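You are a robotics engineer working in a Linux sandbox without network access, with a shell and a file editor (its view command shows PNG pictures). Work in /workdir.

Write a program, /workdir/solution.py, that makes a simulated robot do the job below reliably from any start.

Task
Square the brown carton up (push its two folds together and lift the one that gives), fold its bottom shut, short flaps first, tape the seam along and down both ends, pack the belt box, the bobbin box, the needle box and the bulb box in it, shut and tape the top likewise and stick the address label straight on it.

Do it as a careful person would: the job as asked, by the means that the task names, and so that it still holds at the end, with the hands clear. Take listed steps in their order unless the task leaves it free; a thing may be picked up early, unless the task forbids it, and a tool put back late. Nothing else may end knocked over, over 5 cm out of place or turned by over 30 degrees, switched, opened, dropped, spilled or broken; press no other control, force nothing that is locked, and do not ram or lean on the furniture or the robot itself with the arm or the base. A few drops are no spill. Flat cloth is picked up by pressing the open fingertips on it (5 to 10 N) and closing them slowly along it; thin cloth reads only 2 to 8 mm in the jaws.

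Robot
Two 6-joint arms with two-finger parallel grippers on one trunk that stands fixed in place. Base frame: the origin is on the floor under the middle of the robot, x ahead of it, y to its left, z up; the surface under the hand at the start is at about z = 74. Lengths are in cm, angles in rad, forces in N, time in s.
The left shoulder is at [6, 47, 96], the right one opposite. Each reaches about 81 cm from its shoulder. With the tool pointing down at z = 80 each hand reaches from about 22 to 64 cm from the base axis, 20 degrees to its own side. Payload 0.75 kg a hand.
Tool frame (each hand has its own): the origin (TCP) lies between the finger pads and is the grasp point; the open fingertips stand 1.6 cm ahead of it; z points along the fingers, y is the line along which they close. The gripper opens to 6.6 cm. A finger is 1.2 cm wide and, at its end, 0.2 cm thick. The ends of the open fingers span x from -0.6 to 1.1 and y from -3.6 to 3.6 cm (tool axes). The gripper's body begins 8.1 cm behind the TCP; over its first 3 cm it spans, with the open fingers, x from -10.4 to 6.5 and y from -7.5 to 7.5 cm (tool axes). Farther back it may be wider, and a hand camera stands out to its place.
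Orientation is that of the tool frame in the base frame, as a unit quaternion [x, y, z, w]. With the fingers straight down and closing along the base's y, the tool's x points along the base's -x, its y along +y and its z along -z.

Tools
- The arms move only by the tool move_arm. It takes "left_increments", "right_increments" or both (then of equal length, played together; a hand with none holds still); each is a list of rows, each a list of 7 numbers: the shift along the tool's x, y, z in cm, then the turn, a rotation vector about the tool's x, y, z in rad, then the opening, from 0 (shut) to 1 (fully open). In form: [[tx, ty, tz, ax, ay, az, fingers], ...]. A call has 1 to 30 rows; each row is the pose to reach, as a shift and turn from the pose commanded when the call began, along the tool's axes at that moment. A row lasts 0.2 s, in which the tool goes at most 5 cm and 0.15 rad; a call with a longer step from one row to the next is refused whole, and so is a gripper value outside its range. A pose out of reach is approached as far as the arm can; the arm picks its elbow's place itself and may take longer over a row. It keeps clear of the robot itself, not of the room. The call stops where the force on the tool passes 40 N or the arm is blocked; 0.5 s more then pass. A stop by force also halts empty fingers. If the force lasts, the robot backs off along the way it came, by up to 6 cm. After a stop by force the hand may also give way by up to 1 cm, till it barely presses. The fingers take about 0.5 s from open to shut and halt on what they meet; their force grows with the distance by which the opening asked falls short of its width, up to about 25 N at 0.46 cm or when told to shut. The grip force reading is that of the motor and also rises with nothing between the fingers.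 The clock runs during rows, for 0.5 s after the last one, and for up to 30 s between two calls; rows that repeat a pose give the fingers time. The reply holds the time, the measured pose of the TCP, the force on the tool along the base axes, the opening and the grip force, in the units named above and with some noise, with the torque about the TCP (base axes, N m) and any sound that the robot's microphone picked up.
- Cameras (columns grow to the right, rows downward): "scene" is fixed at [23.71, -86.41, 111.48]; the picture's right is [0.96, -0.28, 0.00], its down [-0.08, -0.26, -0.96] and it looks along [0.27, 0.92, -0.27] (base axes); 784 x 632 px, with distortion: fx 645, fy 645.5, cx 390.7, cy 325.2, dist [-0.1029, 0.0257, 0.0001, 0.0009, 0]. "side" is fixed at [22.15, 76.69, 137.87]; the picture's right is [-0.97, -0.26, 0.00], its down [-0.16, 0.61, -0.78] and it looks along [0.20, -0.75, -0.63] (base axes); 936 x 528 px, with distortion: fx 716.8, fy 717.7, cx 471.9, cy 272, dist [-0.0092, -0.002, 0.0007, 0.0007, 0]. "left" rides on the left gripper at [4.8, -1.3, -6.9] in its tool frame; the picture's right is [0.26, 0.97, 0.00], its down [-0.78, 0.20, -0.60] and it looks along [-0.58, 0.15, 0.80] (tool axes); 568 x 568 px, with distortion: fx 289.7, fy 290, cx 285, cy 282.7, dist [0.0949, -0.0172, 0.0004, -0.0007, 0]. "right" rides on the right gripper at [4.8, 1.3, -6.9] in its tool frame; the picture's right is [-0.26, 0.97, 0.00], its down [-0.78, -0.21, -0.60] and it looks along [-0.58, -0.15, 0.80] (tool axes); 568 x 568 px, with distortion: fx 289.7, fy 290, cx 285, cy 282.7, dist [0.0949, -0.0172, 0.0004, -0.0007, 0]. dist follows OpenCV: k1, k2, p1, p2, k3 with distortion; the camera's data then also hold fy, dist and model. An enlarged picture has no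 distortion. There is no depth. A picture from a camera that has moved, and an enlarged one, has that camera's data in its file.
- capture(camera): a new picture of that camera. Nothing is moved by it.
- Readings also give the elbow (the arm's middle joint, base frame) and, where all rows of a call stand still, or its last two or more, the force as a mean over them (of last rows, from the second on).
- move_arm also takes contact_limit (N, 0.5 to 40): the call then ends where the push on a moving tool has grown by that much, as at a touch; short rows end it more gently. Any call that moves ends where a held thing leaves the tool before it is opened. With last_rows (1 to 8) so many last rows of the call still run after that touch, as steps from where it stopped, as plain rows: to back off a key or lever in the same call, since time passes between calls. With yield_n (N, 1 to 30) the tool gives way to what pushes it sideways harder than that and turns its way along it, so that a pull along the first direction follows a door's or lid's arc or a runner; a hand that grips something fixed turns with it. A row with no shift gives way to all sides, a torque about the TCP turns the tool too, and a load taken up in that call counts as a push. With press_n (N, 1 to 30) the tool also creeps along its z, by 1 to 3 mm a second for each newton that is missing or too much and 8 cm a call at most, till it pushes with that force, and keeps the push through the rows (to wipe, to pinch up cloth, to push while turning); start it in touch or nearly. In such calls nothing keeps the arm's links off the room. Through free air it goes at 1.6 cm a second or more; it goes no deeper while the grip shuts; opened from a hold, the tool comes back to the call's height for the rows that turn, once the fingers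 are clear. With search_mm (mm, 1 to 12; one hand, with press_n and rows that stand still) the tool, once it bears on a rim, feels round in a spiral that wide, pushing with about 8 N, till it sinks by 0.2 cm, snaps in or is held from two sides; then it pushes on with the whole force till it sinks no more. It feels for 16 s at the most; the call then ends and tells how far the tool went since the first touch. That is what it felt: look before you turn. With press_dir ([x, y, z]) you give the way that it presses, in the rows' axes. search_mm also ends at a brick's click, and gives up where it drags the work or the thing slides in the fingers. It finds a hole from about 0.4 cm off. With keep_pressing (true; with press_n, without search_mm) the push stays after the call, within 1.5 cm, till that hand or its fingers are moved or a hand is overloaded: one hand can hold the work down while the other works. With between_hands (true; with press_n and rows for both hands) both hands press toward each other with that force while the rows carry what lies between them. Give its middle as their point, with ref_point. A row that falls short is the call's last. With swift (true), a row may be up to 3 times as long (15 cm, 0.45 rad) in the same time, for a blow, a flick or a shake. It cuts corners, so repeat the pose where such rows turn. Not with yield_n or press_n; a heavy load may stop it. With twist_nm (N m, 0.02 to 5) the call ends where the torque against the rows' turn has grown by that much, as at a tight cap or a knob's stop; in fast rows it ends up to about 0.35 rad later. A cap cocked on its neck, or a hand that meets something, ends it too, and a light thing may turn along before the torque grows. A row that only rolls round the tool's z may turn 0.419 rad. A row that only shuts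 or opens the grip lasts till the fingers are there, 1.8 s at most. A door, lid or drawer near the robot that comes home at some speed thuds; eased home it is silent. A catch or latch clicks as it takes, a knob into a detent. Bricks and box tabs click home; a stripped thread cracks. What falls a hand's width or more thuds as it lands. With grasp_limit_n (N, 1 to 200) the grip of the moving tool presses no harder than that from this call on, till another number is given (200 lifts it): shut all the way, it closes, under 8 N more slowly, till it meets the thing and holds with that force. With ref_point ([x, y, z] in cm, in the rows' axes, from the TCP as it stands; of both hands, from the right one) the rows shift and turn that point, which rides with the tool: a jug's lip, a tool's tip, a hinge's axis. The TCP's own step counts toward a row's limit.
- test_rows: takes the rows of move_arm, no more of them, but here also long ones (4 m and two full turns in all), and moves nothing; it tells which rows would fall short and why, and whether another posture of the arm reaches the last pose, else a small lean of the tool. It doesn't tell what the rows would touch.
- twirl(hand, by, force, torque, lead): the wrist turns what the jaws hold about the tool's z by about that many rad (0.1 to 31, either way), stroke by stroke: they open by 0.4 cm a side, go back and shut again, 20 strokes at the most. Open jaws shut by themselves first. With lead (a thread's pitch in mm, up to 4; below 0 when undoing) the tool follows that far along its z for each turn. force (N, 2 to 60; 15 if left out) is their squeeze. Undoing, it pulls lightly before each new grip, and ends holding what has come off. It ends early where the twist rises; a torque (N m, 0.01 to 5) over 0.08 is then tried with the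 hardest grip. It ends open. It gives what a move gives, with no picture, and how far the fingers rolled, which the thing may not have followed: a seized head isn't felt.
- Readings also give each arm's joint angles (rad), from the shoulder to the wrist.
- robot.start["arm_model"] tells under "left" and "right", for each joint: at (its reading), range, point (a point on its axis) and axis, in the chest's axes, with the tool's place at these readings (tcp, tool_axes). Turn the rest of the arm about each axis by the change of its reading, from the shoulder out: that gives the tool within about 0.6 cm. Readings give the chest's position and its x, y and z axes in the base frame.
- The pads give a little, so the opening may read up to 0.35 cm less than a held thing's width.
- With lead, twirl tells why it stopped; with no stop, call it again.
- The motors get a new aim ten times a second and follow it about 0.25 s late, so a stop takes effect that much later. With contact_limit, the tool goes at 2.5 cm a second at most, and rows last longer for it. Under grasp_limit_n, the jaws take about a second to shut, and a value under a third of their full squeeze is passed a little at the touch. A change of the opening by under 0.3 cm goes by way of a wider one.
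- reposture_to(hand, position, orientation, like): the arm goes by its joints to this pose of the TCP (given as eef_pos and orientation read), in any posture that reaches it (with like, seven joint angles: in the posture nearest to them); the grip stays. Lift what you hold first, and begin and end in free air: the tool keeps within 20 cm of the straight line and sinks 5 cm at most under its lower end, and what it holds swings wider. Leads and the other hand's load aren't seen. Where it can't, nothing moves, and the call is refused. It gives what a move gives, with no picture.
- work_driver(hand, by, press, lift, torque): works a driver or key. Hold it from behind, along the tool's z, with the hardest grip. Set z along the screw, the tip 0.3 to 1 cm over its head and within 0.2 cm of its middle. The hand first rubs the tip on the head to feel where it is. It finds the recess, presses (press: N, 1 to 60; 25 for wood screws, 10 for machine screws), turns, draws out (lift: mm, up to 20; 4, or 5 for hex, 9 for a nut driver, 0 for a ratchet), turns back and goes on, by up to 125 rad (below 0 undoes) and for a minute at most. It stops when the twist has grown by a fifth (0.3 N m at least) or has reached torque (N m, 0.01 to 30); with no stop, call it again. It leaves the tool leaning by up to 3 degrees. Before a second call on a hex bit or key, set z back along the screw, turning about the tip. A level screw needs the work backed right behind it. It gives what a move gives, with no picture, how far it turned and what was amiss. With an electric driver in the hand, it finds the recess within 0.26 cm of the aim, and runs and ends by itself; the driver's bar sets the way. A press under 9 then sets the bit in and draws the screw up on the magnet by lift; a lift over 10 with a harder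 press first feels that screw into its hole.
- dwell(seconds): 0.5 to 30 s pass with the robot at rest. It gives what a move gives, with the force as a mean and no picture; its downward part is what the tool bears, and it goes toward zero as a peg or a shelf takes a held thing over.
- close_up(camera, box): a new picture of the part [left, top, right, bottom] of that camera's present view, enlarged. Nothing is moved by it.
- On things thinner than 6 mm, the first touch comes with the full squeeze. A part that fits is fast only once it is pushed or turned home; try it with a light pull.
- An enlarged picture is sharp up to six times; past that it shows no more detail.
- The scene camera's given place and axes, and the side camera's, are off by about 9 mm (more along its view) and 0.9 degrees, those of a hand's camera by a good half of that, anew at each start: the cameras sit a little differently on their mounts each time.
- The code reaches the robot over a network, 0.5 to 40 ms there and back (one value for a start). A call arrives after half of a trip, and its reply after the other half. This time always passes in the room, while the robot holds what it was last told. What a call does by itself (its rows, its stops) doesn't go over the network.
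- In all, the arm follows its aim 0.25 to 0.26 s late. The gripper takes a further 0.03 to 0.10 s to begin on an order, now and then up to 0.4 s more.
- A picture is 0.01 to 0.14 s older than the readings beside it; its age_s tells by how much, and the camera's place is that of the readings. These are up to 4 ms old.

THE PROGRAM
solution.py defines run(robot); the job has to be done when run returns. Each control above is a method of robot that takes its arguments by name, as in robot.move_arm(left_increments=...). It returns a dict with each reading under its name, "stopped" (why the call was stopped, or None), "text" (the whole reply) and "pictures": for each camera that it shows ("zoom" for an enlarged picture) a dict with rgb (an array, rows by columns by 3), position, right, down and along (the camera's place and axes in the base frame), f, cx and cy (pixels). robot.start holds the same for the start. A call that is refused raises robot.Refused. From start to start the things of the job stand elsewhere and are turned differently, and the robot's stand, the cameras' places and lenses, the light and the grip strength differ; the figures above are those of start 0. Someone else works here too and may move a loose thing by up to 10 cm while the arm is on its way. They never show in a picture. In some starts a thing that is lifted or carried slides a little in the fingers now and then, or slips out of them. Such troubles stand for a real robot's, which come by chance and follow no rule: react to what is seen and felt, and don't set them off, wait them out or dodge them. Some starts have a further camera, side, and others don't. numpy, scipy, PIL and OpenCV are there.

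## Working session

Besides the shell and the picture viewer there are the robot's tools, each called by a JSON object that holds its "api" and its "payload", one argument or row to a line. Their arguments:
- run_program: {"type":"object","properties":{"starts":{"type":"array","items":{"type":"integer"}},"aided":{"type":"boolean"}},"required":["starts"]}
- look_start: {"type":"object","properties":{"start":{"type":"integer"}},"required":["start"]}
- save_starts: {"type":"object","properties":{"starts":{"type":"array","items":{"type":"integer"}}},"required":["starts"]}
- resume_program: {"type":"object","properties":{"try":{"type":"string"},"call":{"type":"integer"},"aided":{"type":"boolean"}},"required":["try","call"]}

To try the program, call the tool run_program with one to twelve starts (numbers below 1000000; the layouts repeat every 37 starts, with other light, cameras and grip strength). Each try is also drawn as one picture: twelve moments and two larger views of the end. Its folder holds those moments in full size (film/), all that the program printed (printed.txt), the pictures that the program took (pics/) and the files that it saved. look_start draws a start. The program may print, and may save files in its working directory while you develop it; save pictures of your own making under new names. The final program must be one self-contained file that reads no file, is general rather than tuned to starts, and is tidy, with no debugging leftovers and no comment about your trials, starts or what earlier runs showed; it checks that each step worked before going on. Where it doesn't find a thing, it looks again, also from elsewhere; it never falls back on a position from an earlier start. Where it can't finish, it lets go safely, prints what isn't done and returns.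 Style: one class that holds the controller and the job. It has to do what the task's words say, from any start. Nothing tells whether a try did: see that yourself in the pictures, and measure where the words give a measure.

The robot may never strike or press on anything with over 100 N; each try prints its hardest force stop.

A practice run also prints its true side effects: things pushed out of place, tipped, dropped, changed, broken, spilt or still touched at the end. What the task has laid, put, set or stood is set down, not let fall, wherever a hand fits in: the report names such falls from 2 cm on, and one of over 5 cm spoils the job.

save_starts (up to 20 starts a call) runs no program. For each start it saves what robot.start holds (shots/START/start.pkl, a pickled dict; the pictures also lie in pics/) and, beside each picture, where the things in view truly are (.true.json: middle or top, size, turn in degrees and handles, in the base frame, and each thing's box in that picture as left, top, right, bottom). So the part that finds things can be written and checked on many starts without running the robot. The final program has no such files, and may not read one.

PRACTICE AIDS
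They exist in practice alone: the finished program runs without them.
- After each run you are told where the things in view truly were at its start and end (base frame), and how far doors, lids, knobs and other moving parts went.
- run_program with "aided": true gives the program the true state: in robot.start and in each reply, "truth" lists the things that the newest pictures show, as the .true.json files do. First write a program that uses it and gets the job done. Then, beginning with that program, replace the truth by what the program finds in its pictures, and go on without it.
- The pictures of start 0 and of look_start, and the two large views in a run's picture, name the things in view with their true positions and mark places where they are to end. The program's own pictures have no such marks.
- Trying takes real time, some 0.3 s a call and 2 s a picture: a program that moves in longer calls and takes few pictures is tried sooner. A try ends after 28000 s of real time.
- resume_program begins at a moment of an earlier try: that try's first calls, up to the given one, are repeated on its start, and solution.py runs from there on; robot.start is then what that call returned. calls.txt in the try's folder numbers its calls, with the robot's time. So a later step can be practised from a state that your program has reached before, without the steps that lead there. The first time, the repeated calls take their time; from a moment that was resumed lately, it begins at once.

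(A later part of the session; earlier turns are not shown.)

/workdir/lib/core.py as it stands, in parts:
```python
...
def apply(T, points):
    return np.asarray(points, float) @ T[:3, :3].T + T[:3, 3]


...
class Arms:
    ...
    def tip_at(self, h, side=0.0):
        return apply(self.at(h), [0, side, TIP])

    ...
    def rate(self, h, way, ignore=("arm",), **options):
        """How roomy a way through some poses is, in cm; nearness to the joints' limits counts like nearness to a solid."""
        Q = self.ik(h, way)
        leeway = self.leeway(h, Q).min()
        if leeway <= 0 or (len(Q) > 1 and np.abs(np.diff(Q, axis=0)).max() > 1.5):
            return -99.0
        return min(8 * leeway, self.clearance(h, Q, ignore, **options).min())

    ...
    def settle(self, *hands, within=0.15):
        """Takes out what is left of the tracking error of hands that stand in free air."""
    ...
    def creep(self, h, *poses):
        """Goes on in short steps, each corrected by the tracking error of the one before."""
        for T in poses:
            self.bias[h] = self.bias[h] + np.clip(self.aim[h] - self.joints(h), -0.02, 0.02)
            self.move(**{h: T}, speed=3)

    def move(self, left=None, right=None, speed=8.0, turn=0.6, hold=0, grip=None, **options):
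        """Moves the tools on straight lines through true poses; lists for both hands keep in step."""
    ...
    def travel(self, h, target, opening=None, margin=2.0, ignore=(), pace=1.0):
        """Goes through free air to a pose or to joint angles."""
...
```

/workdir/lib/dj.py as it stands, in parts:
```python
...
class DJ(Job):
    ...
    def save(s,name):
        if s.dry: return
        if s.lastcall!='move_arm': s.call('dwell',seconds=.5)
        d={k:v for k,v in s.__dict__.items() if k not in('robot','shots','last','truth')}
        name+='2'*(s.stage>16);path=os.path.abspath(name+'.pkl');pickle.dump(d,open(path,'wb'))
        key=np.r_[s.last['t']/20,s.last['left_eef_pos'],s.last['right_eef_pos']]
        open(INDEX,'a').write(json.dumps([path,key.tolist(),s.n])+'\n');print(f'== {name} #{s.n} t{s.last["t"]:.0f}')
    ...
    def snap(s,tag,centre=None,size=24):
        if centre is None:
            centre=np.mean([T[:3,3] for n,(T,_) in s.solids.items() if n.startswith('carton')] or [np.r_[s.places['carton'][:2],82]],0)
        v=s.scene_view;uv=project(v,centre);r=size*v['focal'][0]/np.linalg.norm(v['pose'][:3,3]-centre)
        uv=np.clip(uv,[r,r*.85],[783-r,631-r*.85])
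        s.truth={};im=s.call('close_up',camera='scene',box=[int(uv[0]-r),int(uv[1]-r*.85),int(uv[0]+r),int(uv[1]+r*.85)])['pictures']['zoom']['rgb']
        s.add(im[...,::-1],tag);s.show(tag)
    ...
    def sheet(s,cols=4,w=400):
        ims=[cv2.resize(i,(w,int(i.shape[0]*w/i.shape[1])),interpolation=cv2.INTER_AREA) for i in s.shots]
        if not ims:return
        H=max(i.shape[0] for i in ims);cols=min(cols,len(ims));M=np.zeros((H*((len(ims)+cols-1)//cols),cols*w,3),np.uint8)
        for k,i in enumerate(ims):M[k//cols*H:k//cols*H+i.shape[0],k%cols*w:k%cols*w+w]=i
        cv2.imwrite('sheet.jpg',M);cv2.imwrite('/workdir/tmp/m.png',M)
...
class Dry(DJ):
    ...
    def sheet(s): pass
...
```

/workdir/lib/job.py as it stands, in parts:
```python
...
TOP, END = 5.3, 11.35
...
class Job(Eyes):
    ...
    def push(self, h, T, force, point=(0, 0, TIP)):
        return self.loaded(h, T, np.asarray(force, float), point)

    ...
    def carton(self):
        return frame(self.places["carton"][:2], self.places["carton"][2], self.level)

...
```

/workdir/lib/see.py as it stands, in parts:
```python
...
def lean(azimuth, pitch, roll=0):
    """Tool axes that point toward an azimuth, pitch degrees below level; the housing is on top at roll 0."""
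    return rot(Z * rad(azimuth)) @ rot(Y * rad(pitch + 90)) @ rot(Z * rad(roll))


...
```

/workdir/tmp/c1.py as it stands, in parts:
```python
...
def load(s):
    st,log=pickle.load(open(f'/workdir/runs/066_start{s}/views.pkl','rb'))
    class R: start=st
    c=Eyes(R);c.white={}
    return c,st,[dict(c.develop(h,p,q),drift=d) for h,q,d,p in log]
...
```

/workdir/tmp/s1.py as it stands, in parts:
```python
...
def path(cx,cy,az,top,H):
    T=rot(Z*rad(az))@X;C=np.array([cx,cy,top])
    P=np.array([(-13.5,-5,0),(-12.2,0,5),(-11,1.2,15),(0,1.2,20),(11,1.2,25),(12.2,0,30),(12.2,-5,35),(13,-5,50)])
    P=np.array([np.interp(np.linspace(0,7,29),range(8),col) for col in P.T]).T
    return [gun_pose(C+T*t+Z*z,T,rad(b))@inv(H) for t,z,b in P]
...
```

```bash
cd /workdir; sed -n 381,740p lib/job.py
```

```text
    def slide_way(self, h, K, goal):
        """A pinch on a short flap, from above it to where the carton is set down."""
        s, steps = OWN[h], [(0, 4.5), (0, 0), (0, 0.8), (0.25, 0.8), (0.5, 0.8), (0.75, 0.8), (1, 0.8), (1, -0.2), (1, 4.5)]
        ways = [[inv(K) @ shift(blend(K, goal, share), Z * z) @ tip([s * HALF[SHORT], 0, HINGE[SHORT] + 4.5], axes(-Z + Y * s * np.tan(rad(slant)), X * roll))
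                 for share, z in steps] for slant in (10, 22, 35, 0, -12) for roll in (-s, s)]
        return self.pick_way(h, K, ways, ignore=("arm", "carton"), opening=0.55)

    def slide(self, goal):
        """Takes the open carton by its two short flaps and carries it just over the table."""
        for attempt in range(7):
            K = self.carton()
            if span(K, goal, 1.3, 0.08) < 1:
                return
            stop = self.best([blend(K, goal, share) for share in (1, 0.7, 0.5, 0.3)],
                             *[lambda T, h=h: self.slide_way(h, K, T)[1] for h in HANDS], enough=0.8)[0]
            K, ways = self.line_up(K, lambda h, K: self.slide_way(h, K, stop), self.find_standing, {LEFT: 0.55, RIGHT: 0.55})
            ways = {h: list(K @ np.array(way)) for h, way in ways.items()}
            self.move(**{h: ways[h][:2] for h in HANDS}, speed=6)
            self.move(grip={LEFT: 0, RIGHT: 0}, hold=2, grasp_limit_n=200)
            self.move(**{h: ways[h][2:-1] for h in HANDS}, speed=7, turn=0.45, hold=1)
            self.mark("carried")
            self.move(grip={LEFT: 0.55, RIGHT: 0.55}, hold=1)
            self.move(**{h: shift(self.goal(h), Z * 5) for h in HANDS})
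            self.find_standing(stop)
        raise Stuck("the carton could not be moved to its place")

    # ---- shutting and taping

    def short_way(self, h, K):
        ways = [[shift(on_short_flap(h, 0, slant, 1.8), Z * z) for z in (2.8, 0)] + [on_short_flap(h, a, slant) for a in SHORT_STEPS]
                for slant in (9, 13, 17)]
        return self.pick_way(h, K, ways, ignore=("arm", "carton"), opening=0)

    def long_way(self, h, K):
        start = self.upper[LONG]
        way = [on_long_flap(h, K, start, gap) for gap in (4, 2)] + [on_long_flap(h, K, a) for a in np.linspace(start, 90, 8)]
        return self.pick_way(h, K, [list(inv(K) @ np.array(way))], ignore=("arm", "carton"), opening=0)

    def tape_room(self, K):
        way = [K @ gun_at(*at) @ inv(GUN_HELD) for at in TAPE_WAY]
        return min(self.rate(RIGHT, way, ("arm", "carton", "gun"), opening=0.3, load=gun_spheres(GUN_HELD)),
                   self.rate(LEFT, [beside_seam(K, 3), beside_seam(K)], ("arm", "carton"), opening=0))

    def work_place(self):
        """Where the hands can shut and tape the carton."""
        K = self.carton()
        places = [shift(T, Z * self.level) for T in nearby([38.5, -9, 145], np.arange(-4.5, 7, 1.5), np.arange(-6, 17, 1.5), np.arange(-15, 26, 5))]
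        goal, room = self.best(places, self.tape_room, *[lambda T, h=h, way=way: way(h, T)[1] for h in HANDS for way in (self.short_way, self.long_way)], lambda T: self.hold_way(LEFT, T)[1],
                               lambda T: min(self.room_for(placed(blend(K, T, s), standing_carton(90, self.upper, self.feet))) for s in (0.5, 1)),
                               *[lambda T, h=h: self.slide_way(h, T, T)[1] for h in HANDS], enough=1.3)
        self.say("work at", goal[:2, 3], heading(goal), room)
        return goal

    def to_work(self):
        self.slide(self.work_place())

    def fold(self, K, kind, ways, angles, force):
        """Both hands shut their fingers and follow their ways, pushing two flaps through these angles."""
        self.move(**{h: K @ ways[h][0] for h in HANDS}, grip={LEFT: 0, RIGHT: 0}, hold=1)
        pushes = {h: [self.push(h, K @ T, -(K @ flap(kind, OWN[h] * (1 - 2 * kind), a))[:3, 1] * np.interp(a, [angles[0], 40 + angles[0] / 2, angles[-1]], [0, 2, force]))
                      for T, a in zip(ways[h][2:], angles)] for h in HANDS}
        return self.move(**{h: [K @ ways[h][1]] + pushes[h] for h in HANDS}, speed=6, hold=1)

    def fold_short_flaps(self):
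        """Presses both short flaps deep into the carton and holds them there, so that they spring back to level."""
        K, ways = self.line_up(self.carton(), self.short_way, self.find_standing, {LEFT: 0.7, RIGHT: 0.7})
        self.fold(K, SHORT, ways, SHORT_STEPS, 3.5)
        self.mark("short 155")
        self.call("dwell", seconds=20)
        self.move(**{h: [shift(K @ ways[h][i], Z * z) for i, z in ((-2, 0), (-3, 0.3), (-5, 0.8), (-7, 1), (-8, 6))] for h in HANDS})
        self.expect_flaps(90, self.upper[LONG])
        self.mark("short free")

    def fold_long_flaps(self):
        """Shuts both long flaps and holds them, so that they spring back to a low roof only."""
        K, ways = self.line_up(self.carton(), self.long_way, self.find_standing, {LEFT: 0.7, RIGHT: 0.7})
        self.fold(K, LONG, ways, np.linspace(self.upper[LONG], 90, 8), 7)
        self.mark("long 90")
        self.call("dwell", seconds=20)
        self.move(**{h: [on_long_flap(h, K, a, gap) for a, gap in ((90, 0.3), (70, 0.5), (50, 1), (45, 3))] for h in HANDS})
        self.expect_flaps(90, ROOF)
        self.mark("long free")

    def gun_way(self, h, G):
        """From above the handle down to it; the hand is turned a little where its wrist would be at its stop."""
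        ways = [[shift(GUN_GRIP, Z * z) @ pose(np.zeros(3), rot(Z * rad(turn))) for z in (9, 0, 21)] for turn in (0, 2, -2, 4, -4, 6, -6, 8, -8)]
        return self.best(ways, lambda way: self.rate(h, G @ np.array(way), ("arm", "gun", "table"), opening=0.8), enough=0.2)

    def take_gun(self):
        """Lifts the gun by its handle; it swings down in the jaws till the handle's end rests against the palm."""
        x = self.places["tape gun"]
        G, ways = self.line_up(frame(x[:2], x[2], GUN_HEIGHT), self.gun_way,
                               lambda: self.find_gun([self.look(RIGHT)], self.places["tape gun"], (12, 12, 30)), {RIGHT: 0.8})
        P = G @ self.gun_way(RIGHT, G)[0][1]
        if self.gun_home is None or span(G, self.gun_home, 3.5, 0.25) > 1:
            self.gun_home = G
        self.move(right=[shift(P, Z * 6), shift(P, Z * 2.5)])
        self.creep(RIGHT, shift(P, Z * 1.2), P)
        self.move(grip={RIGHT: 0}, hold=3, grasp_limit_n=200)
        self.mark("gun grip")
        self.forget("gun")
        self.move(right=shift(P, Z * 21), speed=6, hold=4)
        self.held = GUN_HELD
        self.load[RIGHT] = gun_spheres(self.held)
        self.mark("gun up")

    def hold_way(self, h, K):
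        ways = [[astride(np.eye(4), height, pitch, turn) for height in (7, 0)] for turn in (0, -8, 8) for pitch in (52, 58)]
        return self.pick_way(h, K, ways, ignore=("arm", "carton"), opening=1)

    def hold_flaps(self):
        """Presses both long flaps down with the open left fingers."""
        K, ways = self.line_up(self.carton(), self.hold_way, self.find_standing, {LEFT: 1.0})
        above, down = K @ np.array(ways[LEFT])
        self.move(left=[above] + [self.push(LEFT, blend(above, down, s), -force * Z) for s, force in ((0.55, 1), (1, 10), (1, 16))], speed=5, hold=2)
        self.expect_flaps(90, 90)
        self.mark("held")

    def sight_gun(self):
        """Measures with the left camera how the gun sits in the right jaws."""
        view = self.look(LEFT)
        view["pose"] = inv(self.at(RIGHT)) @ view["pose"]

        def held(x):
            return pose(x[:3], rot(rad(x[3:]))) @ GUN_HELD

        x, tally = fit_outline([view, dict(view, colour="red", part=1)], lambda x: placed(held(x), GUN_BODY), np.zeros(6),
                               [0.6, 0.1, 0.6, 2, 8, 2], "red or orange", reaches=(40, 24, 14, 8, 5, 4))
        self.held = held(x)
        self.load[RIGHT] = gun_spheres(self.held)
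        self.say("gun", x, tally.tolist())

    def roll(self, K, *steps, speed=4):
        """Leads the roller through steps of place, height, the gun's angle, and the push along the seam and down."""
        return self.move(right=[self.push(RIGHT, K @ gun_at(along, height, angle) @ inv(self.held), K[:3, 0] * ahead - Z * down, apply(self.held, ROLLER))
                                for along, height, angle, ahead, down in (np.r_[step, 0, 0][:5] for step in steps)], speed=speed, turn=0.4)

    def lay(self, K, rips, approach, stroke, retreat):
        """Rolls a stretch of tape on; where the roll is not heard to unwind, it goes over it again a little to one side."""
        for side in (0, 0.9, -0.9, 0, 1.7, -1.7):
            T = K @ pose(Y * side)
            if approach:
                self.roll(T, *approach, speed=7)
                self.settle(RIGHT)
            self.mark("approach")
            self.heard = []
            self.roll(T, *stroke)
            self.mark("stroke")
            if self.heard.count("rip") >= rips:
                return T
            self.roll(T, *retreat)
        raise Stuck("the tape does not stick")

    def tape(self):
        """Rolls the tape up the far end, along the seam and down the near end, and cuts it."""
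        K, wall, top = self.carton(), END + ROLLER_RADIUS, ROLLER_RADIUS
        self.travel(RIGHT, K @ gun_at(-15, 2.5, -10) @ inv(self.held), pace=0.6, margin=1)
        self.sight_gun()
        self.lay(K, 1, [(-15.5, 0, -15), (-15, -5, -20)], [(-wall, -5, -20, 2), (-wall, -5, -20, 6), (-wall, -0.5, -20, 6), (-wall, 0.5, -20, 4)],
                 [(-wall, 0.5, -20), (-15, 0.5, -20)])
        self.roll(K, (-wall, 1, -20), (-wall - 0.3, top + 1.3, -10), (-10.5, top + 1.3, 0))
        self.sight_gun()
        T = self.lay(K, 2, [(-10.5, top + 1.2, 0)], [(-10.5, top, 0, 0, 8), (-2.5, top, 6, 1, 8), (-2.5, top, 6, 0, 8)],
                     [(-2.5, top + 1.5, 6), (-10.5, top + 1.5, 0)])
        self.move(left=shift(self.goal(LEFT), Z * 7))
        self.travel(LEFT, beside_seam(K, 3), opening=0, margin=1)
        self.move(left=self.push(LEFT, beside_seam(K), -12 * Z), speed=5)
        T = self.lay(T, 2, [], [(-2.5, top, 8, 0, 8), (10.3, top, 42, 1, 8), (11.8, top, 45, 1, 6)],
                     [(11.5, top + 1.5, 45), (-2.5, top + 1.5, 8)])
        self.roll(T, (wall, top + 0.3, 48), (wall + 1.2, top, 55))
        self.lay(T, 1, [(wall + 1.2, -0.4, 57)], [(wall, -0.4, 57, -6.5), (wall, -5.5, 57, -6.5, 1)], [(wall + 1.2, -5.5, 57)])
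        self.heard = []
        self.roll(K, (wall, -6, 50), (wall + 2, -6.5, 30), (18, -5, 22), speed=6)
        for at in ((19, 1, 15), (19, 5, 10), (22, 5, 10)):
            if "snap" not in self.heard:
                self.roll(K, at, speed=6)
        self.mark("cut")
        self.move(left=shift(self.goal(LEFT), Z * 7))

    def return_gun(self):
        """Sets the gun's head down where it lay and lowers the handle, which swings back in the jaws."""
        G = self.gun_home @ pose(-X)
        R, pad = (G @ self.gun_way(RIGHT, G)[0][1])[:3, :3], np.array([0, 0, 1.0])
        sag = np.arcsin(-(R @ self.held[:3, 0])[2])
        grips = [apply(turn_about(G, apply(G, GUN_NOSE), G[:3, 1] * a) @ inv(self.held), pad) for a in np.linspace(sag, 0, 6)]
        arc = [pose(np.maximum(p - R @ pad, [-99, -99, TABLE + TIP + 0.6]), R) for p in grips]
        self.travel(RIGHT, shift(arc[0], Z * 4), pace=0.6, margin=1)
        self.settle(RIGHT)
        self.mark("over its place")
        self.move(right=arc, speed=5, hold=1)
        self.mark("laid")
        self.move(grip={RIGHT: 0.8}, hold=2)
        self.load[RIGHT] = np.zeros((0, 4))
        self.move(right=shift(arc[-1], Z * 10))
        self.find_gun([self.look(RIGHT)], np.r_[G[:2, 3], heading(G)], (6, 6, 20))

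    def is_taped(self):
        """Looks at both ends and along the seam: everywhere the colour must differ from that of the board beside it."""
        def blueness(view, F, along, across):
            uv = project(view, apply(F, np.array(grid(along + np.linspace(-0.5, 0.5, 5), across, (0,)))[:, :3]))
            red, _, blue = view["rgb"][tuple(uv[sample(view["hidden"], uv, 1, 0) == 0].round().astype(int).T[::-1])].T
            return np.median(blue / (red + 1.0)) if len(red) > 10 else np.nan

        self.park(LEFT)
        K = self.find_standing()
        faces = [(h, K @ pose([OWN[h] * END, 0, TOP - 2.7], axes(X * OWN[h], Y)), (-1.3, 1.3)) for h in (RIGHT, LEFT)]
        for h, F, bare in faces + [(LEFT, K @ pose(Z * TOP), np.linspace(-9.7, 9.7, 7))]:
            views = []
            while len(bare):
                if len(views) == 3:
                    return False
                views.append(self.look_from(h, apply(F, [np.mean(bare), 0, 0]), 29, views, F[:3, 2]))
                bare = [spot for spot in bare if not abs(blueness(views[-1], F, spot, np.linspace(-1.3, 1.3, 6))
                                                         - blueness(views[-1], F, spot, np.r_[-6:-3.9:0.5, 4:6.1:0.5])) > 0.08]
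        return True

    # ---- turning over and packing

    def turning_way(self, K, goal, height, sense):
        """The carton's poses from upside down to upright, each with the angle turned so far."""
        high = frame([np.clip(goal[0, 3], 35.5, 40), goal[1, 3]], 180, height)
        steps = ([(K, 0)] + [(blend(shift(K, Z * 3), high, s), 0) for s in (0, 0.33, 0.67)] + [(high, a) for a in range(0, 181, 15)]
                 + [(blend(high, shift(goal, Z * 3), s), 180) for s in (0.5, 1)] + [(shift(goal, -Z * 0.3), 180)])
        return [(T @ pose(np.zeros(3), rot(Y * rad(a * sense))), a) for T, a in steps]

    def clasp_way(self, h, steps):
        """From beside a long wall to it and along with the carton."""
        ways = [[on_wall(h, *steps[0], slant, 2.5)] + [on_wall(h, T, a, slant) for T, a in steps] + [on_wall(h, *steps[-1], slant, 2.5)]
                for slant in (0, 12, 24, 34)]
        return self.pick_way(h, np.eye(4), ways, ignore=("arm", "carton"), opening=float(h == LEFT))

    def packing_place(self):
        """Where the left hand can reach both the boxes and the inside of the upright carton."""
        places = [shift(T, Z * UPRIGHT) for T in nearby([36, -2, 185], np.arange(-6, 5, 2), np.arange(-10, 11, 2), np.arange(-20, 31, 10))]
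        spread = standing_carton(90, (0, SPREAD), 90)
        goal, room = self.best(places, lambda K: self.room_for(placed(K, spread)) - 0.5,
                               *[lambda K, name=name: self.box_ways(name, K, spread)[1] + 0.55 for name in BOXES],
                               *[lambda K, h=h: min(self.slide_way(h, K, K)[1], self.spread_way(h, K)[1]) for h in HANDS], enough=1.0)
        self.say("pack at", goal[:2, 3], heading(goal), room)
        return goal

    def turn_over(self):
        """Lifts the carton between the open left and the shut right fingers and turns it upright."""
        goal, parts = self.packing_place(), standing_carton(90, (90, 90))

        def steps(K):
            return self.best([self.turning_way(K, goal, height, sense) for height in (94, 97) for sense in (1, -1)],
                             lambda way: min(self.room_for(placed(T, parts)) for T, a in way[1:]) - 0.5,
                             *[lambda way, h=h: self.clasp_way(h, way)[1] for h in HANDS])[0]

        def press(poses, force):
            self.move(**{h: [self.push(h, ways[h][i + 1], way[i][0][:3, 1] * OWN[h] * force) for i in poses] for h in HANDS}, hold=1)

        K, ways = self.line_up(self.carton(), lambda h, K: self.in_frame(K, *self.clasp_way(h, steps(K))), self.find_standing, {LEFT: 1.0, RIGHT: 0.0})
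        way = steps(K)
        ways = {h: self.clasp_way(h, way)[0] for h in HANDS}
        press([0], 0)
        press([0], 8)
        self.mark("clasped")
        press(range(1, len(way)), 8)
        self.mark("turned")
        press([len(way) - 1], 0)
        self.move(**{h: [ways[h][-1], shift(ways[h][-1], Z * 3)] for h in HANDS})
        self.level, self.feet, self.upper = UPRIGHT, 90, (0, 0)
        self.find_standing(goal)

    def in_frame(self, T, way, room):
        return list(inv(T) @ np.array(way)), room

    def spread_way(self, h, K):
        steps = [(25, 4), (25, 0), (0, 0), (-25, 0), (-50, 0), (-75, 0), (-45, 0), (-15, 0), (-10, 6)]
        ways = [[tip(apply(flap(LONG, -OWN[h], angle), [0, -0.5, 5.5]) + Z * z, lean(90 * OWN[h] + turn, pitch)) for angle, z in steps]
                for pitch in (55, 62) for turn in (0, 15, -15)]
        return self.pick_way(h, K, ways, ignore=("arm", "carton"), opening=0)

    def spread_flaps(self):
        """Bends both long flaps outward to make room for the hand."""
        for attempt in range(3):
            K, ways = self.line_up(self.carton(), self.spread_way, self.find_standing, {LEFT: 0.7, RIGHT: 0.7})
            ways = {h: list(K @ np.array(way)) for h, way in ways.items()}
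            self.move(**{h: ways[h][0] for h in HANDS}, grip={LEFT: 0, RIGHT: 0}, hold=1)
            self.move(**{h: ways[h][1:6] for h in HANDS}, hold=10)
            self.mark("spread")
            self.move(**{h: ways[h][6:] for h in HANDS})
            self.expect_flaps(0, SPREAD)
            self.park(RIGHT)
            self.move(grip={LEFT: 1.0})
            self.find_standing()
            if self.places["carton"][[5, 7]].max() < SPREAD + 10:
                return
        raise Stuck("the carton's flaps do not stay spread")

    def box_ways(self, name, K, carton=None):
        """The way down to a box and the way down to its slot in the carton, with the same grip."""
        (length, width, height), (slot, floor), x = BOXES[name][1], SLOTS[name], self.places[name]
        B = frame(x[:2], x[2], TRAY_FLOOR + height / 2)
        solids = self.solids if carton is None else self.around(K, carton)
        seat = pose([slot, 0, floor + height / 2 - UPRIGHT], rot(-Y * rad(7) * np.sign(slot)) @ rot(Z * np.pi / 2))

        def ways(offset, side, pitch, turn):
            grip = tip([offset, 0, height / 2 - 1.25], lean(0, pitch))
            return ([shift(B @ frame((0, 0), turn) @ grip, Z * z) for z in (6, 3, 0)],
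                    [K @ shift(seat @ grip, [0, side, z]) for z in np.linspace(TABLE + 19.5 - floor, 0, 7)], grip)

        options = [ways(offset, side, pitch, turn) for offset in (0, 0.8, 1.6) for side in (0, 0.6, 1.2) for pitch in (76, 70, 64) for turn in (0, 180)]
        return self.best(options, lambda o: self.rate(LEFT, o[0], ("arm", name), opening=(width + 1.6) / FULL_GAP, touch=("tray", "table"), solids=solids),
                         lambda o: self.rate(LEFT, o[1], ("arm", *BOXES), opening=(width + 0.8) / FULL_GAP, solids=solids), enough=0.9)

    def pack_box(self, name):
        length, width, height = BOXES[name][1]

        def find():
            return self.find_box(name, self.glances(LEFT), self.places[name], (12, 12, 30))

        def choose(h, B):
            (pick, place, grip), room = self.box_ways(name, self.carton())
            return self.in_frame(B, pick, room)

        x = self.places[name]
        B, ways = self.line_up(frame(x[:2], x[2], TRAY_FLOOR + height / 2), choose, find, {LEFT: 1.0})
        (pick, place, grip), room = self.box_ways(name, self.carton())
        self.say(name, "room", room, self.places[name])
        self.move(left=pick[:2], grip={LEFT: min((width + 1.6) / FULL_GAP, 1)})
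        self.creep(LEFT, blend(pick[1], pick[2], 0.6), pick[2])
        self.move(grip={LEFT: 0}, hold=4, grasp_limit_n=14)
        self.mark("gripped", [LEFT])
        self.forget(name)
        self.load[LEFT] = np.c_[apply(inv(grip), np.outer((-1, 0, 1), X * (length - width) / 2)), np.full(3, width / 2 + 0.3)]
        self.move(left=pick[0])
        self.travel(LEFT, place[0], margin=1.5)
        self.settle(LEFT)
        self.boxes("over")
        self.move(left=place[1:-1])
        self.boxes("near")
        self.creep(LEFT, blend(place[-2], place[-1], 0.6))
        self.boxes("nearer")
        self.move(left=self.push(LEFT, place[-1], -2 * Z), speed=3, hold=1)
        self.boxes("down")
        self.move(grip={LEFT: (width + 0.6) / FULL_GAP}, hold=2)
        self.boxes("open")
        self.load[LEFT] = np.zeros((0, 4))
        self.move(left=place[-2::-1], speed=12)
        self.move(grip={LEFT: 1.0})
        self.boxes("up")

    def pack(self):
        for name in BOXES:
            self.pack_box(name)

    def say(self, *words):
        print(*words)
```

```bash
cd /workdir; cat lib/dj.py solution.py dry.py; cat runs/states.txt | tail -20
```

```text
import pickle,os,glob,json,time,traceback,sys
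from job import *
import see
np.set_printoptions(precision=1,suppress=True,linewidth=200)
INDEX='/workdir/runs/states.txt'
def draw(v,solids=None,colour=None):
    im=np.ascontiguousarray(v['rgb'][...,::-1]);im[v['hidden']]=im[v['hidden']]*.7
    if colour: im[cv2.Canny((colour_map(v,colour)>.5).astype(np.uint8)*255,50,100)>0]=(255,0,0)
    if solids: im[cv2.Canny(silhouette(v,corners(solids))*255,50,100)>0]=(0,255,0)
    return im
class Shell:
    def __init__(s,start): s.start=start
class DJ(Job):
    shoot=();loud=True;dry=False
    def __init__(s,robot):
        if 'arm_model' in robot.start and robot.start.get('t',0)<1e-6:
            super().__init__(robot);s.n=0;s.stage=0
        else:
            key=np.r_[robot.start['t']/20,robot.start['left_eef_pos'],robot.start['right_eef_pos']]
            rows=[json.loads(l) for l in open(INDEX)]
            row=min(rows[::-1],key=lambda r:np.abs(np.array(r[1])-key).sum());print('resume',row[0],np.abs(np.array(row[1])-key).sum().round(2))
            s.__dict__.update(pickle.load(open(row[0],'rb')));s.robot=robot;s.last=robot.start;s.limits[5]=-3.034,3.034
        s.shots=[];s.truth={t['name']:t for t in robot.start.get('truth',[])};s.heard=[]
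    heard=[]
    def save(s,name):
        if s.dry: return
        if s.lastcall!='move_arm': s.call('dwell',seconds=.5)
        d={k:v for k,v in s.__dict__.items() if k not in('robot','shots','last','truth')}
        name+='2'*(s.stage>16);path=os.path.abspath(name+'.pkl');pickle.dump(d,open(path,'wb'))
        key=np.r_[s.last['t']/20,s.last['left_eef_pos'],s.last['right_eef_pos']]
        open(INDEX,'a').write(json.dumps([path,key.tolist(),s.n])+'\n');print(f'== {name} #{s.n} t{s.last["t"]:.0f}')
    def call(s,name,**kw):
        s.n+=1;s.lastcall=name;r=super().call(name,**kw)
        if r.get('pictures'):
            for t in r.get('truth',[]):s.truth[t['name']]=t
        if name=='move_arm':
            extra=[l for l in r['text'].split('\n') if not l.startswith(('left_','right_','chest','t:','stops so far')) and 'joints allow' not in l]
            if extra: print('   !',s.n,str(extra)[:150])
        return r
    def say(s,*w): print('  ',*[round(float(x),2) if isinstance(x,float) else x for x in w])
    def force(s,h): return np.array(s.last[h+'_contact_force'])
    def mark(s,tag,hands=HANDS):
        if len(s.load[RIGHT]) and getattr(s,'guns',0): s.gun_truth(tag)
        elif s.loud: print(tag,'#%d'%s.n,*[f"{h[0]}: tip {s.tip_at(h)} err {s.at(h)[:3,3]-s.goal(h)[:3,3]} F {s.force(h).round(0)} g {s.gap(h)}" for h in hands])
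        if s.shoot=='all' or tag in s.shoot: s.snap(tag)
    def boxes(s,tag):
        if not getattr(s,'watch',0) or s.dry: return
        s.truth={};s.look(LEFT);c=s.truth.get('brown carton inside')
        print(tag,s.n,'tip',s.tip_at(LEFT),c and c['top'][:2],*[f"{n[:3]}{t['centre']}t{t['tilt']}" for n in BOXES for t in [s.truth.get(n)] if t and t['centre'][1]<12])
    def gun_truth(s,tag):
        K=s.carton();v=s.look(RIGHT);vl=s.look(LEFT) if s.gap(LEFT)>4 else None;g=s.truth.get('red tape gun');T=s.at(RIGHT)
        est=apply(inv(K)@T@s.held,ROLLER)-Z*TOP
        if not g: print(tag,'roller est',est);return
        def G(x): return T@s.held@pose(x[:3],rot(x[3:]))
        def r(x): return np.r_[apply(G(x),[0,1.5,0])-g['centre'],apply(G(x),[-9.5,0,0])-g['handles'][0],(np.degrees(np.arccos(G(x)[2,2]))-g['tilt'])*.2,(np.abs(G(x)[2,:3])@[15.35,6.25,2.9]*2-np.diff(g['foot_top_z']))*.5,(inv(T)@G(x))[[0,2],1]*4]
        Gt=G(least_squares(r,np.zeros(6)).x);c=s.truth.get('brown carton inside');Kt=K
        if c: Kt=frame(c['top'][:2],heading(K)+(c['yaw']-heading(K)+90)%180-90,s.level)
        s.true_held=inv(T)@K@inv(Kt)@Gt
        GUNS.append((tag,v,T,Gt,K,Kt,vl));pickle.dump(GUNS,open('guns.pkl','wb'))
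        A=inv(Kt)@Gt;print(f'{tag:8s} #{s.n} roller est',est,'true',apply(A,ROLLER)-Z*TOP,'axis',np.degrees(A[[0,2],2]),'b %.0f'%np.degrees(np.arctan2(-A[0,0],-A[2,0])),'K',(inv(K)@Kt)[:2,3],'%.0f'%heading(inv(K)@Kt),'g',s.gap(RIGHT))
    def snap(s,tag,centre=None,size=24):
        if centre is None:
            centre=np.mean([T[:3,3] for n,(T,_) in s.solids.items() if n.startswith('carton')] or [np.r_[s.places['carton'][:2],82]],0)
        v=s.scene_view;uv=project(v,centre);r=size*v['focal'][0]/np.linalg.norm(v['pose'][:3,3]-centre)
        uv=np.clip(uv,[r,r*.85],[783-r,631-r*.85])
        s.truth={};im=s.call('close_up',camera='scene',box=[int(uv[0]-r),int(uv[1]-r*.85),int(uv[0]+r),int(uv[1]+r*.85)])['pictures']['zoom']['rgb']
        s.add(im[...,::-1],tag);s.show(tag)
    def add(s,im,tag):
        im=np.ascontiguousarray(im);cv2.putText(im,f'{tag} #{s.n}',(8,34),0,im.shape[1]/600,(0,255,255),2);s.shots.append(im);cv2.imwrite(f'snap_{len(s.shots):02d}.jpg',im)
    def develop(s,camera,picture):
        v=super().develop(camera,picture)
        if camera=='scene' and v['rgb'].shape[:2]==(632,784): s.scene_view={k:v[k] for k in('pose','focal','centre')}
        s.views=getattr(s,'views',[])[-0:0];VIEWS.append(v)
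        return v
    def show(s,tag=''):
        o=[]
        for n,t in sorted(s.truth.items()):
            if 'now' in t:
                if abs(t['now'])>1.5 and n not in('brown carton back wall','brown carton left wall'): o.append(''.join(w[0] for w in n.split()[2:])+':%.0f'%t['now'])
            elif n=='brown carton':o.append(f"{t.get('centre')}y{t.get('yaw')}t{t.get('tilt')}")
        if o:print('   T',tag,' '.join(o))
    def sheet(s,cols=4,w=400):
        ims=[cv2.resize(i,(w,int(i.shape[0]*w/i.shape[1])),interpolation=cv2.INTER_AREA) for i in s.shots]
        if not ims:return
        H=max(i.shape[0] for i in ims);cols=min(cols,len(ims));M=np.zeros((H*((len(ims)+cols-1)//cols),cols*w,3),np.uint8)
        for k,i in enumerate(ims):M[k//cols*H:k//cols*H+i.shape[0],k%cols*w:k%cols*w+w]=i
        cv2.imwrite('sheet.jpg',M);cv2.imwrite('/workdir/tmp/m.png',M)
    def drive(s,until=None,after=None):
        t0=time.time()
        try:
            for f in s.stages()[s.stage:]:
                f();s.stage+=1;s.save(f.__name__)
                if after: after(s,f.__name__)
                if f.__name__==until: break
        except Stuck as e:
            print('STUCK',e,[f'{x.name}:{x.lineno}' for x in traceback.extract_tb(sys.exc_info()[2])][1:])
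            if not s.dry and hasattr(s,'scene_view'): s.snap('stuck');pickle.dump(VIEWS[-8:],open('stuck_views.pkl','wb'))
        finally: s.sheet();print('real %.0fs'%(time.time()-t0))
VIEWS=[];GUNS=[]

class Dry(DJ):
    """offline: perfect tracking, things are where they are expected"""
    dry=True;loud=False
        s.__dict__.update(pickle.load(open(path,'rb')));s.shots=[];s.truth={};s.worst={};s.limits[5]=-3.034,3.034;s.last={};s.call('dwell')
    def call(s,name,**kw):
        s.n+=1;s.last=dict(s.last,t=0,stopped=None,text='');s.heard=['rip']*5+['snap']
        for h in HANDS:
            q=np.zeros(7);q[JOINTS]=s.aim[h]-s.offset[h];s.last[h+'_joint angles']=q;T=s.fk(h,q[JOINTS]);s.last[h+'_eef_pos']=T[:3,3];s.last[h+'_orientation']=Rotation.from_matrix(T[:3,:3]).as_quat()
            s.last[h+'_finger_gap']=s.opening[h]*6.6
        return s.last
    def look(s,camera,*a): return {'rgb':np.zeros((2,2,3)),'camera':camera,'pose':s.at(camera)@s.mount[camera] if camera in HANDS else s.scene_view['pose']}
    def find(s,name,h,shape,colour,guess,leeway,views,least=0):
        s.places[name]=np.array(guess,float);return s.places[name]
    def mark(s,tag,hands=HANDS):
        g={h[0]+':'+k:round(float(v[0]),1) for h in HANDS for k,v in s.gaps(h,s.aim[h],('carton','table')).items() if v[0]<.3}
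        if g: print('   tight',tag,g)
    def sheet(s): pass
    def sight_gun(s): pass
    def is_taped(s): s.park(LEFT);return True
    def add(s,*a): pass
    def tips_apart(s): return 38.0 if s.tip_at(RIGHT)[2]<78 else 35.0
    def say(s,*w):
        if s.loud: print('  ',*[round(x,1) if isinstance(x,float) else x for x in w])
import sys; sys.path.insert(0,'/workdir/lib')
from dj import *
def run(robot):
    c=DJ(robot)
    try: job(c)
    finally: c.sheet()
def job(c):
    x=c.places['address label'];L=frame(x[:2],x[2],LABEL_HEIGHT);K=c.carton();print(x)
    def see(tag,centre):
        c.snap(tag,centre,11);print(tag,c.n,'tip',c.tip_at(RIGHT),'F',c.force(RIGHT),'g',c.gap(RIGHT),{k:v for k,v in c.truth.get('address label',{}).items() if k!='name'})
    def grip(depth,roll,p=32): return tip([-5.7+depth,0,0],lean(0,p,90*roll))
    def lay(t,z,p,roll): return K@tip([t,3.3,TOP+z],lean(180,p,90*roll))
    for roll in(1,-1): print(roll,c.rate(RIGHT,[L@grip(d,roll) for d in(-4,1.6)],touch=('feeder',),opening=.45),c.rate(RIGHT,[lay(4.1,z,32,roll) for z in(6,1.2)],touch=('carton',),opening=0))
    roll=max((1,-1),key=lambda r:min(c.rate(RIGHT,[L@grip(d,r) for d in(-4,1.6)],touch=('feeder',),opening=.45),c.rate(RIGHT,[lay(4.1,z,32,r) for z in(6,1.2)],touch=('carton',),opening=0)))
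    c.park(LEFT);c.travel(RIGHT,L@grip(-4,roll),opening=.8,margin=1.5);c.settle(RIGHT)
    v=c.look(RIGHT);c.add(draw(v,placed(frame(x[:2],x[2]),LABEL_SHAPE)),'own')
    c.move(right=L@grip(-1,roll),grip={RIGHT:.4});c.creep(RIGHT,L@grip(.3,roll),L@grip(1.6,roll));c.settle(RIGHT);P=L[:3,3]
    see('in',P);c.move(grip={RIGHT:0},hold=3,grasp_limit_n=200);see('pinch',P);c.add(c.look(RIGHT)['rgb'][...,::-1],'own');c.save('pinch')
    for d,z in((0,1),(-2,1.5),(-5,2),(-9,3),(-12,6)):
        c.move(right=L@shift(grip(d+1.6,roll),Z*z),speed=3);see(f'{d} {z}',P-X*4)
    c.add(c.look(RIGHT)['rgb'][...,::-1],'own');c.save('peeled')
import sys; sys.path.insert(0,'/workdir/lib')
from dj import *
import job
job.locate=lambda views,shape,colour,guess,leeway,least=0: np.array(guess,float)+np.eye(len(guess))[-2]*9
paths=sys.argv[1:] or sorted(glob.glob('/workdir/tmp/surveys/*.pkl'))
for p in paths:
    print('##',p.split('/')[-1],end=' ');c=Dry(p);c.loud=len(paths)<8;c.drive(os.environ.get('UNTIL'))
["/workdir/runs/081_start3/hold_flaps.pkl", [20.505000000000003, 37.87, -5.36, 93.53, 51.65, -42.7, 97.4], 231]
["/workdir/runs/081_start3/near.pkl", [21.759999999999998, 37.9, -5.27, 93.52, 61.82, -22.9, 105.89], 252]
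["/workdir/runs/082_start3/hold_flaps.pkl", [20.5, 36.6, -4.56, 93.53, 51.61, -42.68, 97.4], 231]
["/workdir/runs/083_start3/tape.pkl", [23.935, 42.16, 0.34, 95.73, 25.32, 3.88, 117.06], 280]
["/workdir/runs/083_start3/return_gun.pkl", [25.16, 42.31, 0.27, 96.52, 52.71, -41.72, 88.46], 292]
["/workdir/runs/083_start3/bare_spots.pkl", [25.77, 34.85, 0.17, 103.67, 51.91, -30.39, 102.29], 303]
["/workdir/runs/084_start3/turn_over.pkl", [27.494999999999997, 35.05, 11.08, 83.71, 38.61, -14.72, 83.72], 322]
["/workdir/runs/084_start3/spread_flaps.pkl", [28.54, 35.57, 7.98, 97.15, 33.04, -35.36, 105.29], 339]
["/workdir/runs/084_start3/pack.pkl", [34.93, 34.04, -1.9, 96.41, 32.94, -35.59, 105.28], 426]
["/workdir/runs/085_start3/pack.pkl", [34.995, 34.03, -2.03, 96.57, 32.93, -35.61, 105.27], 445]
["/workdir/runs/085_start3/to_work2.pkl", [35.89, 30.8, -2.11, 94.73, 48.98, -14.82, 95.81], 463]
["/workdir/runs/085_start3/fold_short_flaps2.pkl", [37.605000000000004, 33.74, -3.58, 94.15, 44.95, -11.2, 95.18], 478]
["/workdir/runs/085_start3/fold_long_flaps2.pkl", [39.43, 43.17, -1.41, 90.63, 37.74, -14.66, 92.17], 491]
["/workdir/runs/085_start3/take_gun2.pkl", [40.39, 43.13, -1.32, 90.84, 53.24, -42.83, 96.77], 500]
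["/workdir/runs/085_start3/hold_flaps2.pkl", [40.925, 35.6, -4.73, 86.14, 53.38, -42.92, 97.11], 509]
["/workdir/runs/085_start3/tape2.pkl", [43.855000000000004, 40.78, 1.53, 88.95, 22.63, 2.99, 110.93], 536]
["/workdir/runs/085_start3/return_gun2.pkl", [45.035000000000004, 41.05, 1.39, 89.67, 54.26, -42.19, 88.0], 546]
["/workdir/runs/085_start3/is_taped2.pkl", [45.67, 34.06, 2.85, 98.29, 54.08, -31.15, 91.01], 557]
["/workdir/runs/087_start3/pinch2.pkl", [46.82, 32.4, 36.81, 104.77, 65.03, -21.12, 82.89], 571]
["/workdir/runs/087_start3/peeled2.pkl", [47.295, 32.37, 36.83, 104.77, 52.51, -21.62, 87.68], 583]
```

View /workdir/tmp/m.png

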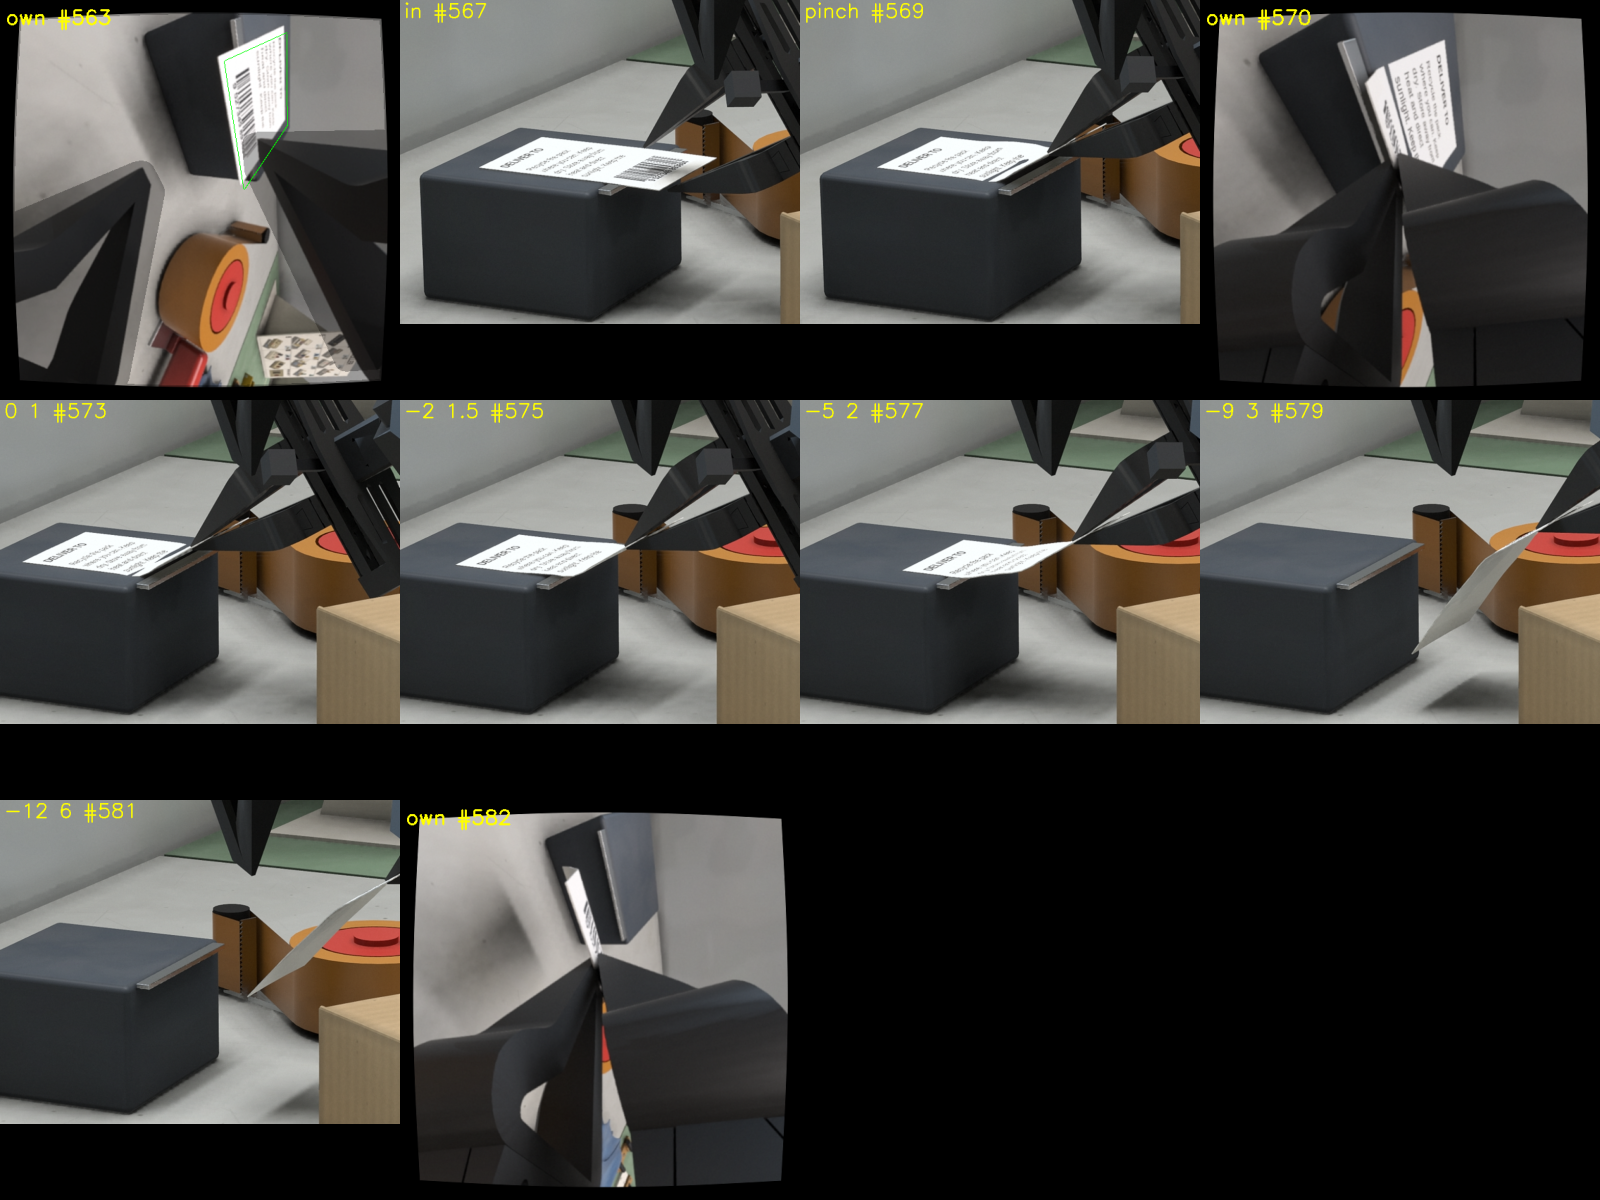

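```bash
cd /workdir; cat runs/087_start3/printed.txt | head -40; ls runs/087_start3; python - <<'E'
import json,glob
f=glob.glob('/workdir/shots/3/pics/*scene*.true.json')
print(f)
for p in f[:1]:
    d=json.load(open(p))
    for t in (d if isinstance(d,list) else d.get('things',d)):
        if 'label' in str(t).lower() or 'card' in str(t).lower(): print(t)
E
```

```text
resume /workdir/runs/085_start3/is_taped2.pkl 0.21
[ 70.5 -21.7   0. ]
1 1.4989013757311667 1.7750542239575318
-1 0.3100891361194951 1.7750542239575315
   T in [35.8, -14.0, 79.2]y148.0t90 bbf:90 btf:90 ftf:90 ltf:92 rtf:94 rw:89
in 567 tip [ 66.3 -21.6  81.4] F [-9.8 -4.   4. ] g 2.66 {'centre': [71.2, -20.6, 81.5], 'size': [7.6, 11.4, 0.0], 'yaw': -88.0, 'tilt': 0, 'foot_top_z': [81.4, 81.6]}
   T pinch [35.8, -14.0, 79.2]y148.0t90 bbf:90 btf:90 ftf:90 ltf:92 rtf:94 rw:89
pinch 569 tip [ 66.8 -21.6  82.3] F [-3.6 -0.5  6.9] g 0.0 {'centre': [71.6, -20.6, 82.5], 'size': [7.6, 11.4, 0.0], 'yaw': -89.0, 'tilt': 0, 'foot_top_z': [81.5, 83.5]}
== pinch2 #571 t936
   T 0 1 [35.8, -14.0, 79.2]y148.0t90 bbf:90 btf:90 ftf:90 ltf:92 rtf:94 rw:89
0 1 573 tip [ 66.5 -21.8  82.3] F [10.8  6.4 -6.4] g 0.0 {'centre': [71.3, -20.8, 82.5], 'size': [7.6, 11.4, 0.0], 'yaw': -89.0, 'tilt': 0, 'foot_top_z': [81.5, 83.6]}
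   T -2 1.5 [35.8, -14.0, 79.2]y148.0t90 bbf:90 btf:90 ftf:90 ltf:92 rtf:94 rw:89
-2 1.5 575 tip [ 64.4 -21.9  82.6] F [10.9  5.8 -6.6] g 0.0 {'centre': [69.2, -21.0, 82.7], 'size': [7.6, 11.4, 0.0], 'yaw': -89.0, 'tilt': 4, 'foot_top_z': [81.5, 83.8]}
   T -5 2 [35.8, -14.0, 79.2]y148.0t90 bbf:90 btf:90 ftf:90 ltf:92 rtf:94 rw:89
-5 2 577 tip [ 61.4 -21.9  83.2] F [11.3  6.8 -6.3] g 0.0 {'centre': [66.2, -21.0, 82.9], 'size': [7.6, 11.4, 0.0], 'yaw': -89.0, 'tilt': 13, 'foot_top_z': [81.5, 84.4]}
   T -9 3 [35.7, -14.0, 79.2]y148.0t90 bbf:90 btf:90 ftf:90 ltf:92 rtf:94 rw:89
-9 3 579 tip [ 57.5 -22.   84.3] F [10.5  6.3 -5.9] g 0.0 {'centre': [60.7, -21.2, 81.4], 'size': [7.6, 11.4, 0.0], 'yaw': -89.0, 'tilt': 52, 'foot_top_z': [77.2, 85.5]}
   T -12 6 [35.7, -14.0, 79.2]y148.0t90 bbf:90 btf:90 ftf:90 ltf:92 rtf:94 rw:89
-12 6 581 tip [ 54.5 -21.9  87.4] F [ 7.9  5.5 -7.4] g 0.0 {'centre': [58.2, -21.1, 84.8], 'size': [7.6, 11.4, 0.0], 'yaw': -89.0, 'tilt': 45, 'foot_top_z': [81.0, 88.6]}
== peeled2 #583 t946
calls.txt
film
film.png
peeled2.pkl
pics
pinch2.pkl
printed.txt
sheet.jpg
snap_01.jpg
snap_02.jpg
snap_03.jpg
snap_04.jpg
snap_05.jpg
snap_06.jpg
snap_07.jpg
snap_08.jpg
snap_09.jpg
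snap_10.jpg
solution.py
['/workdir/shots/3/pics/000_scene.true.json']
{'name': 'address label', 'centre': [71.2, -20.6, 81.5], 'size': [7.6, 11.4, 0.0], 'yaw': -88.0, 'tilt': 0, 'foot_top_z': [81.4, 81.6], 'box': [321, 286, 386, 301]}
```

```bash
cd /workdir
cat > solution.py <<'E'
import sys; sys.path.insert(0,'/workdir/lib')
from dj import *
def run(robot):
    c=DJ(robot)
    try: job(c)
    finally: c.sheet()
def job(c):
    K=c.carton();P=apply(K,[0,0,TOP+2])
    def see(tag):
        c.snap(tag,P,14);t=c.truth.get('address label',{});k=c.truth.get('brown carton inside')
        print(tag,c.n,'tipR',apply(inv(K),c.tip_at(RIGHT))-Z*TOP,'tipL',apply(inv(K),c.tip_at(LEFT))-Z*TOP,'g',c.gap(RIGHT),{k:v for k,v in t.items() if k not in('name','box','size')},k and (k['top'],k['yaw']),c.heard)
    def lay(t,z,p=32): return K@tip([t,3.3,TOP+z],lean(180,p,90))
    def press(t,y,z,az=105,p=40): return K@tip([t,y,TOP+z],lean(az,p))
    c.load[RIGHT]=np.array([(0,0,TIP+d,3.8) for d in(3,6.5)])
    c.travel(RIGHT,lay(1.2,10),margin=1.5,pace=.5);c.load[RIGHT]=np.zeros((0,4));c.settle(RIGHT);see('above')
    for a in(45,36,24,12,7):
        c.creep(RIGHT,lay(-5.7+9.8*np.cos(rad(a)),9.8*np.sin(rad(a))));see(f'a{a}')
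    print([ (az,p,round(c.rate(LEFT,[press(-1,3.3,z,az,p) for z in(5,0)],(),touch=('carton',),opening=0),1)) for az in(90,105,120) for p in(35,45)])
    c.save('laid')
    c.travel(LEFT,press(-1,3.3,4),opening=0,margin=1);c.settle(LEFT)
    c.move(left=c.push(LEFT,press(-1,3.3,0),-8*Z),speed=4,hold=1);see('pin')
    c.move(grip={RIGHT:.18},hold=2);see('open')
    for d in(1,2,3.5,6):
        c.move(right=lay(4+d,1.4+d*.2),speed=3);see(f'back{d}')
    c.save('released')
E
```

```text
(no output)
```

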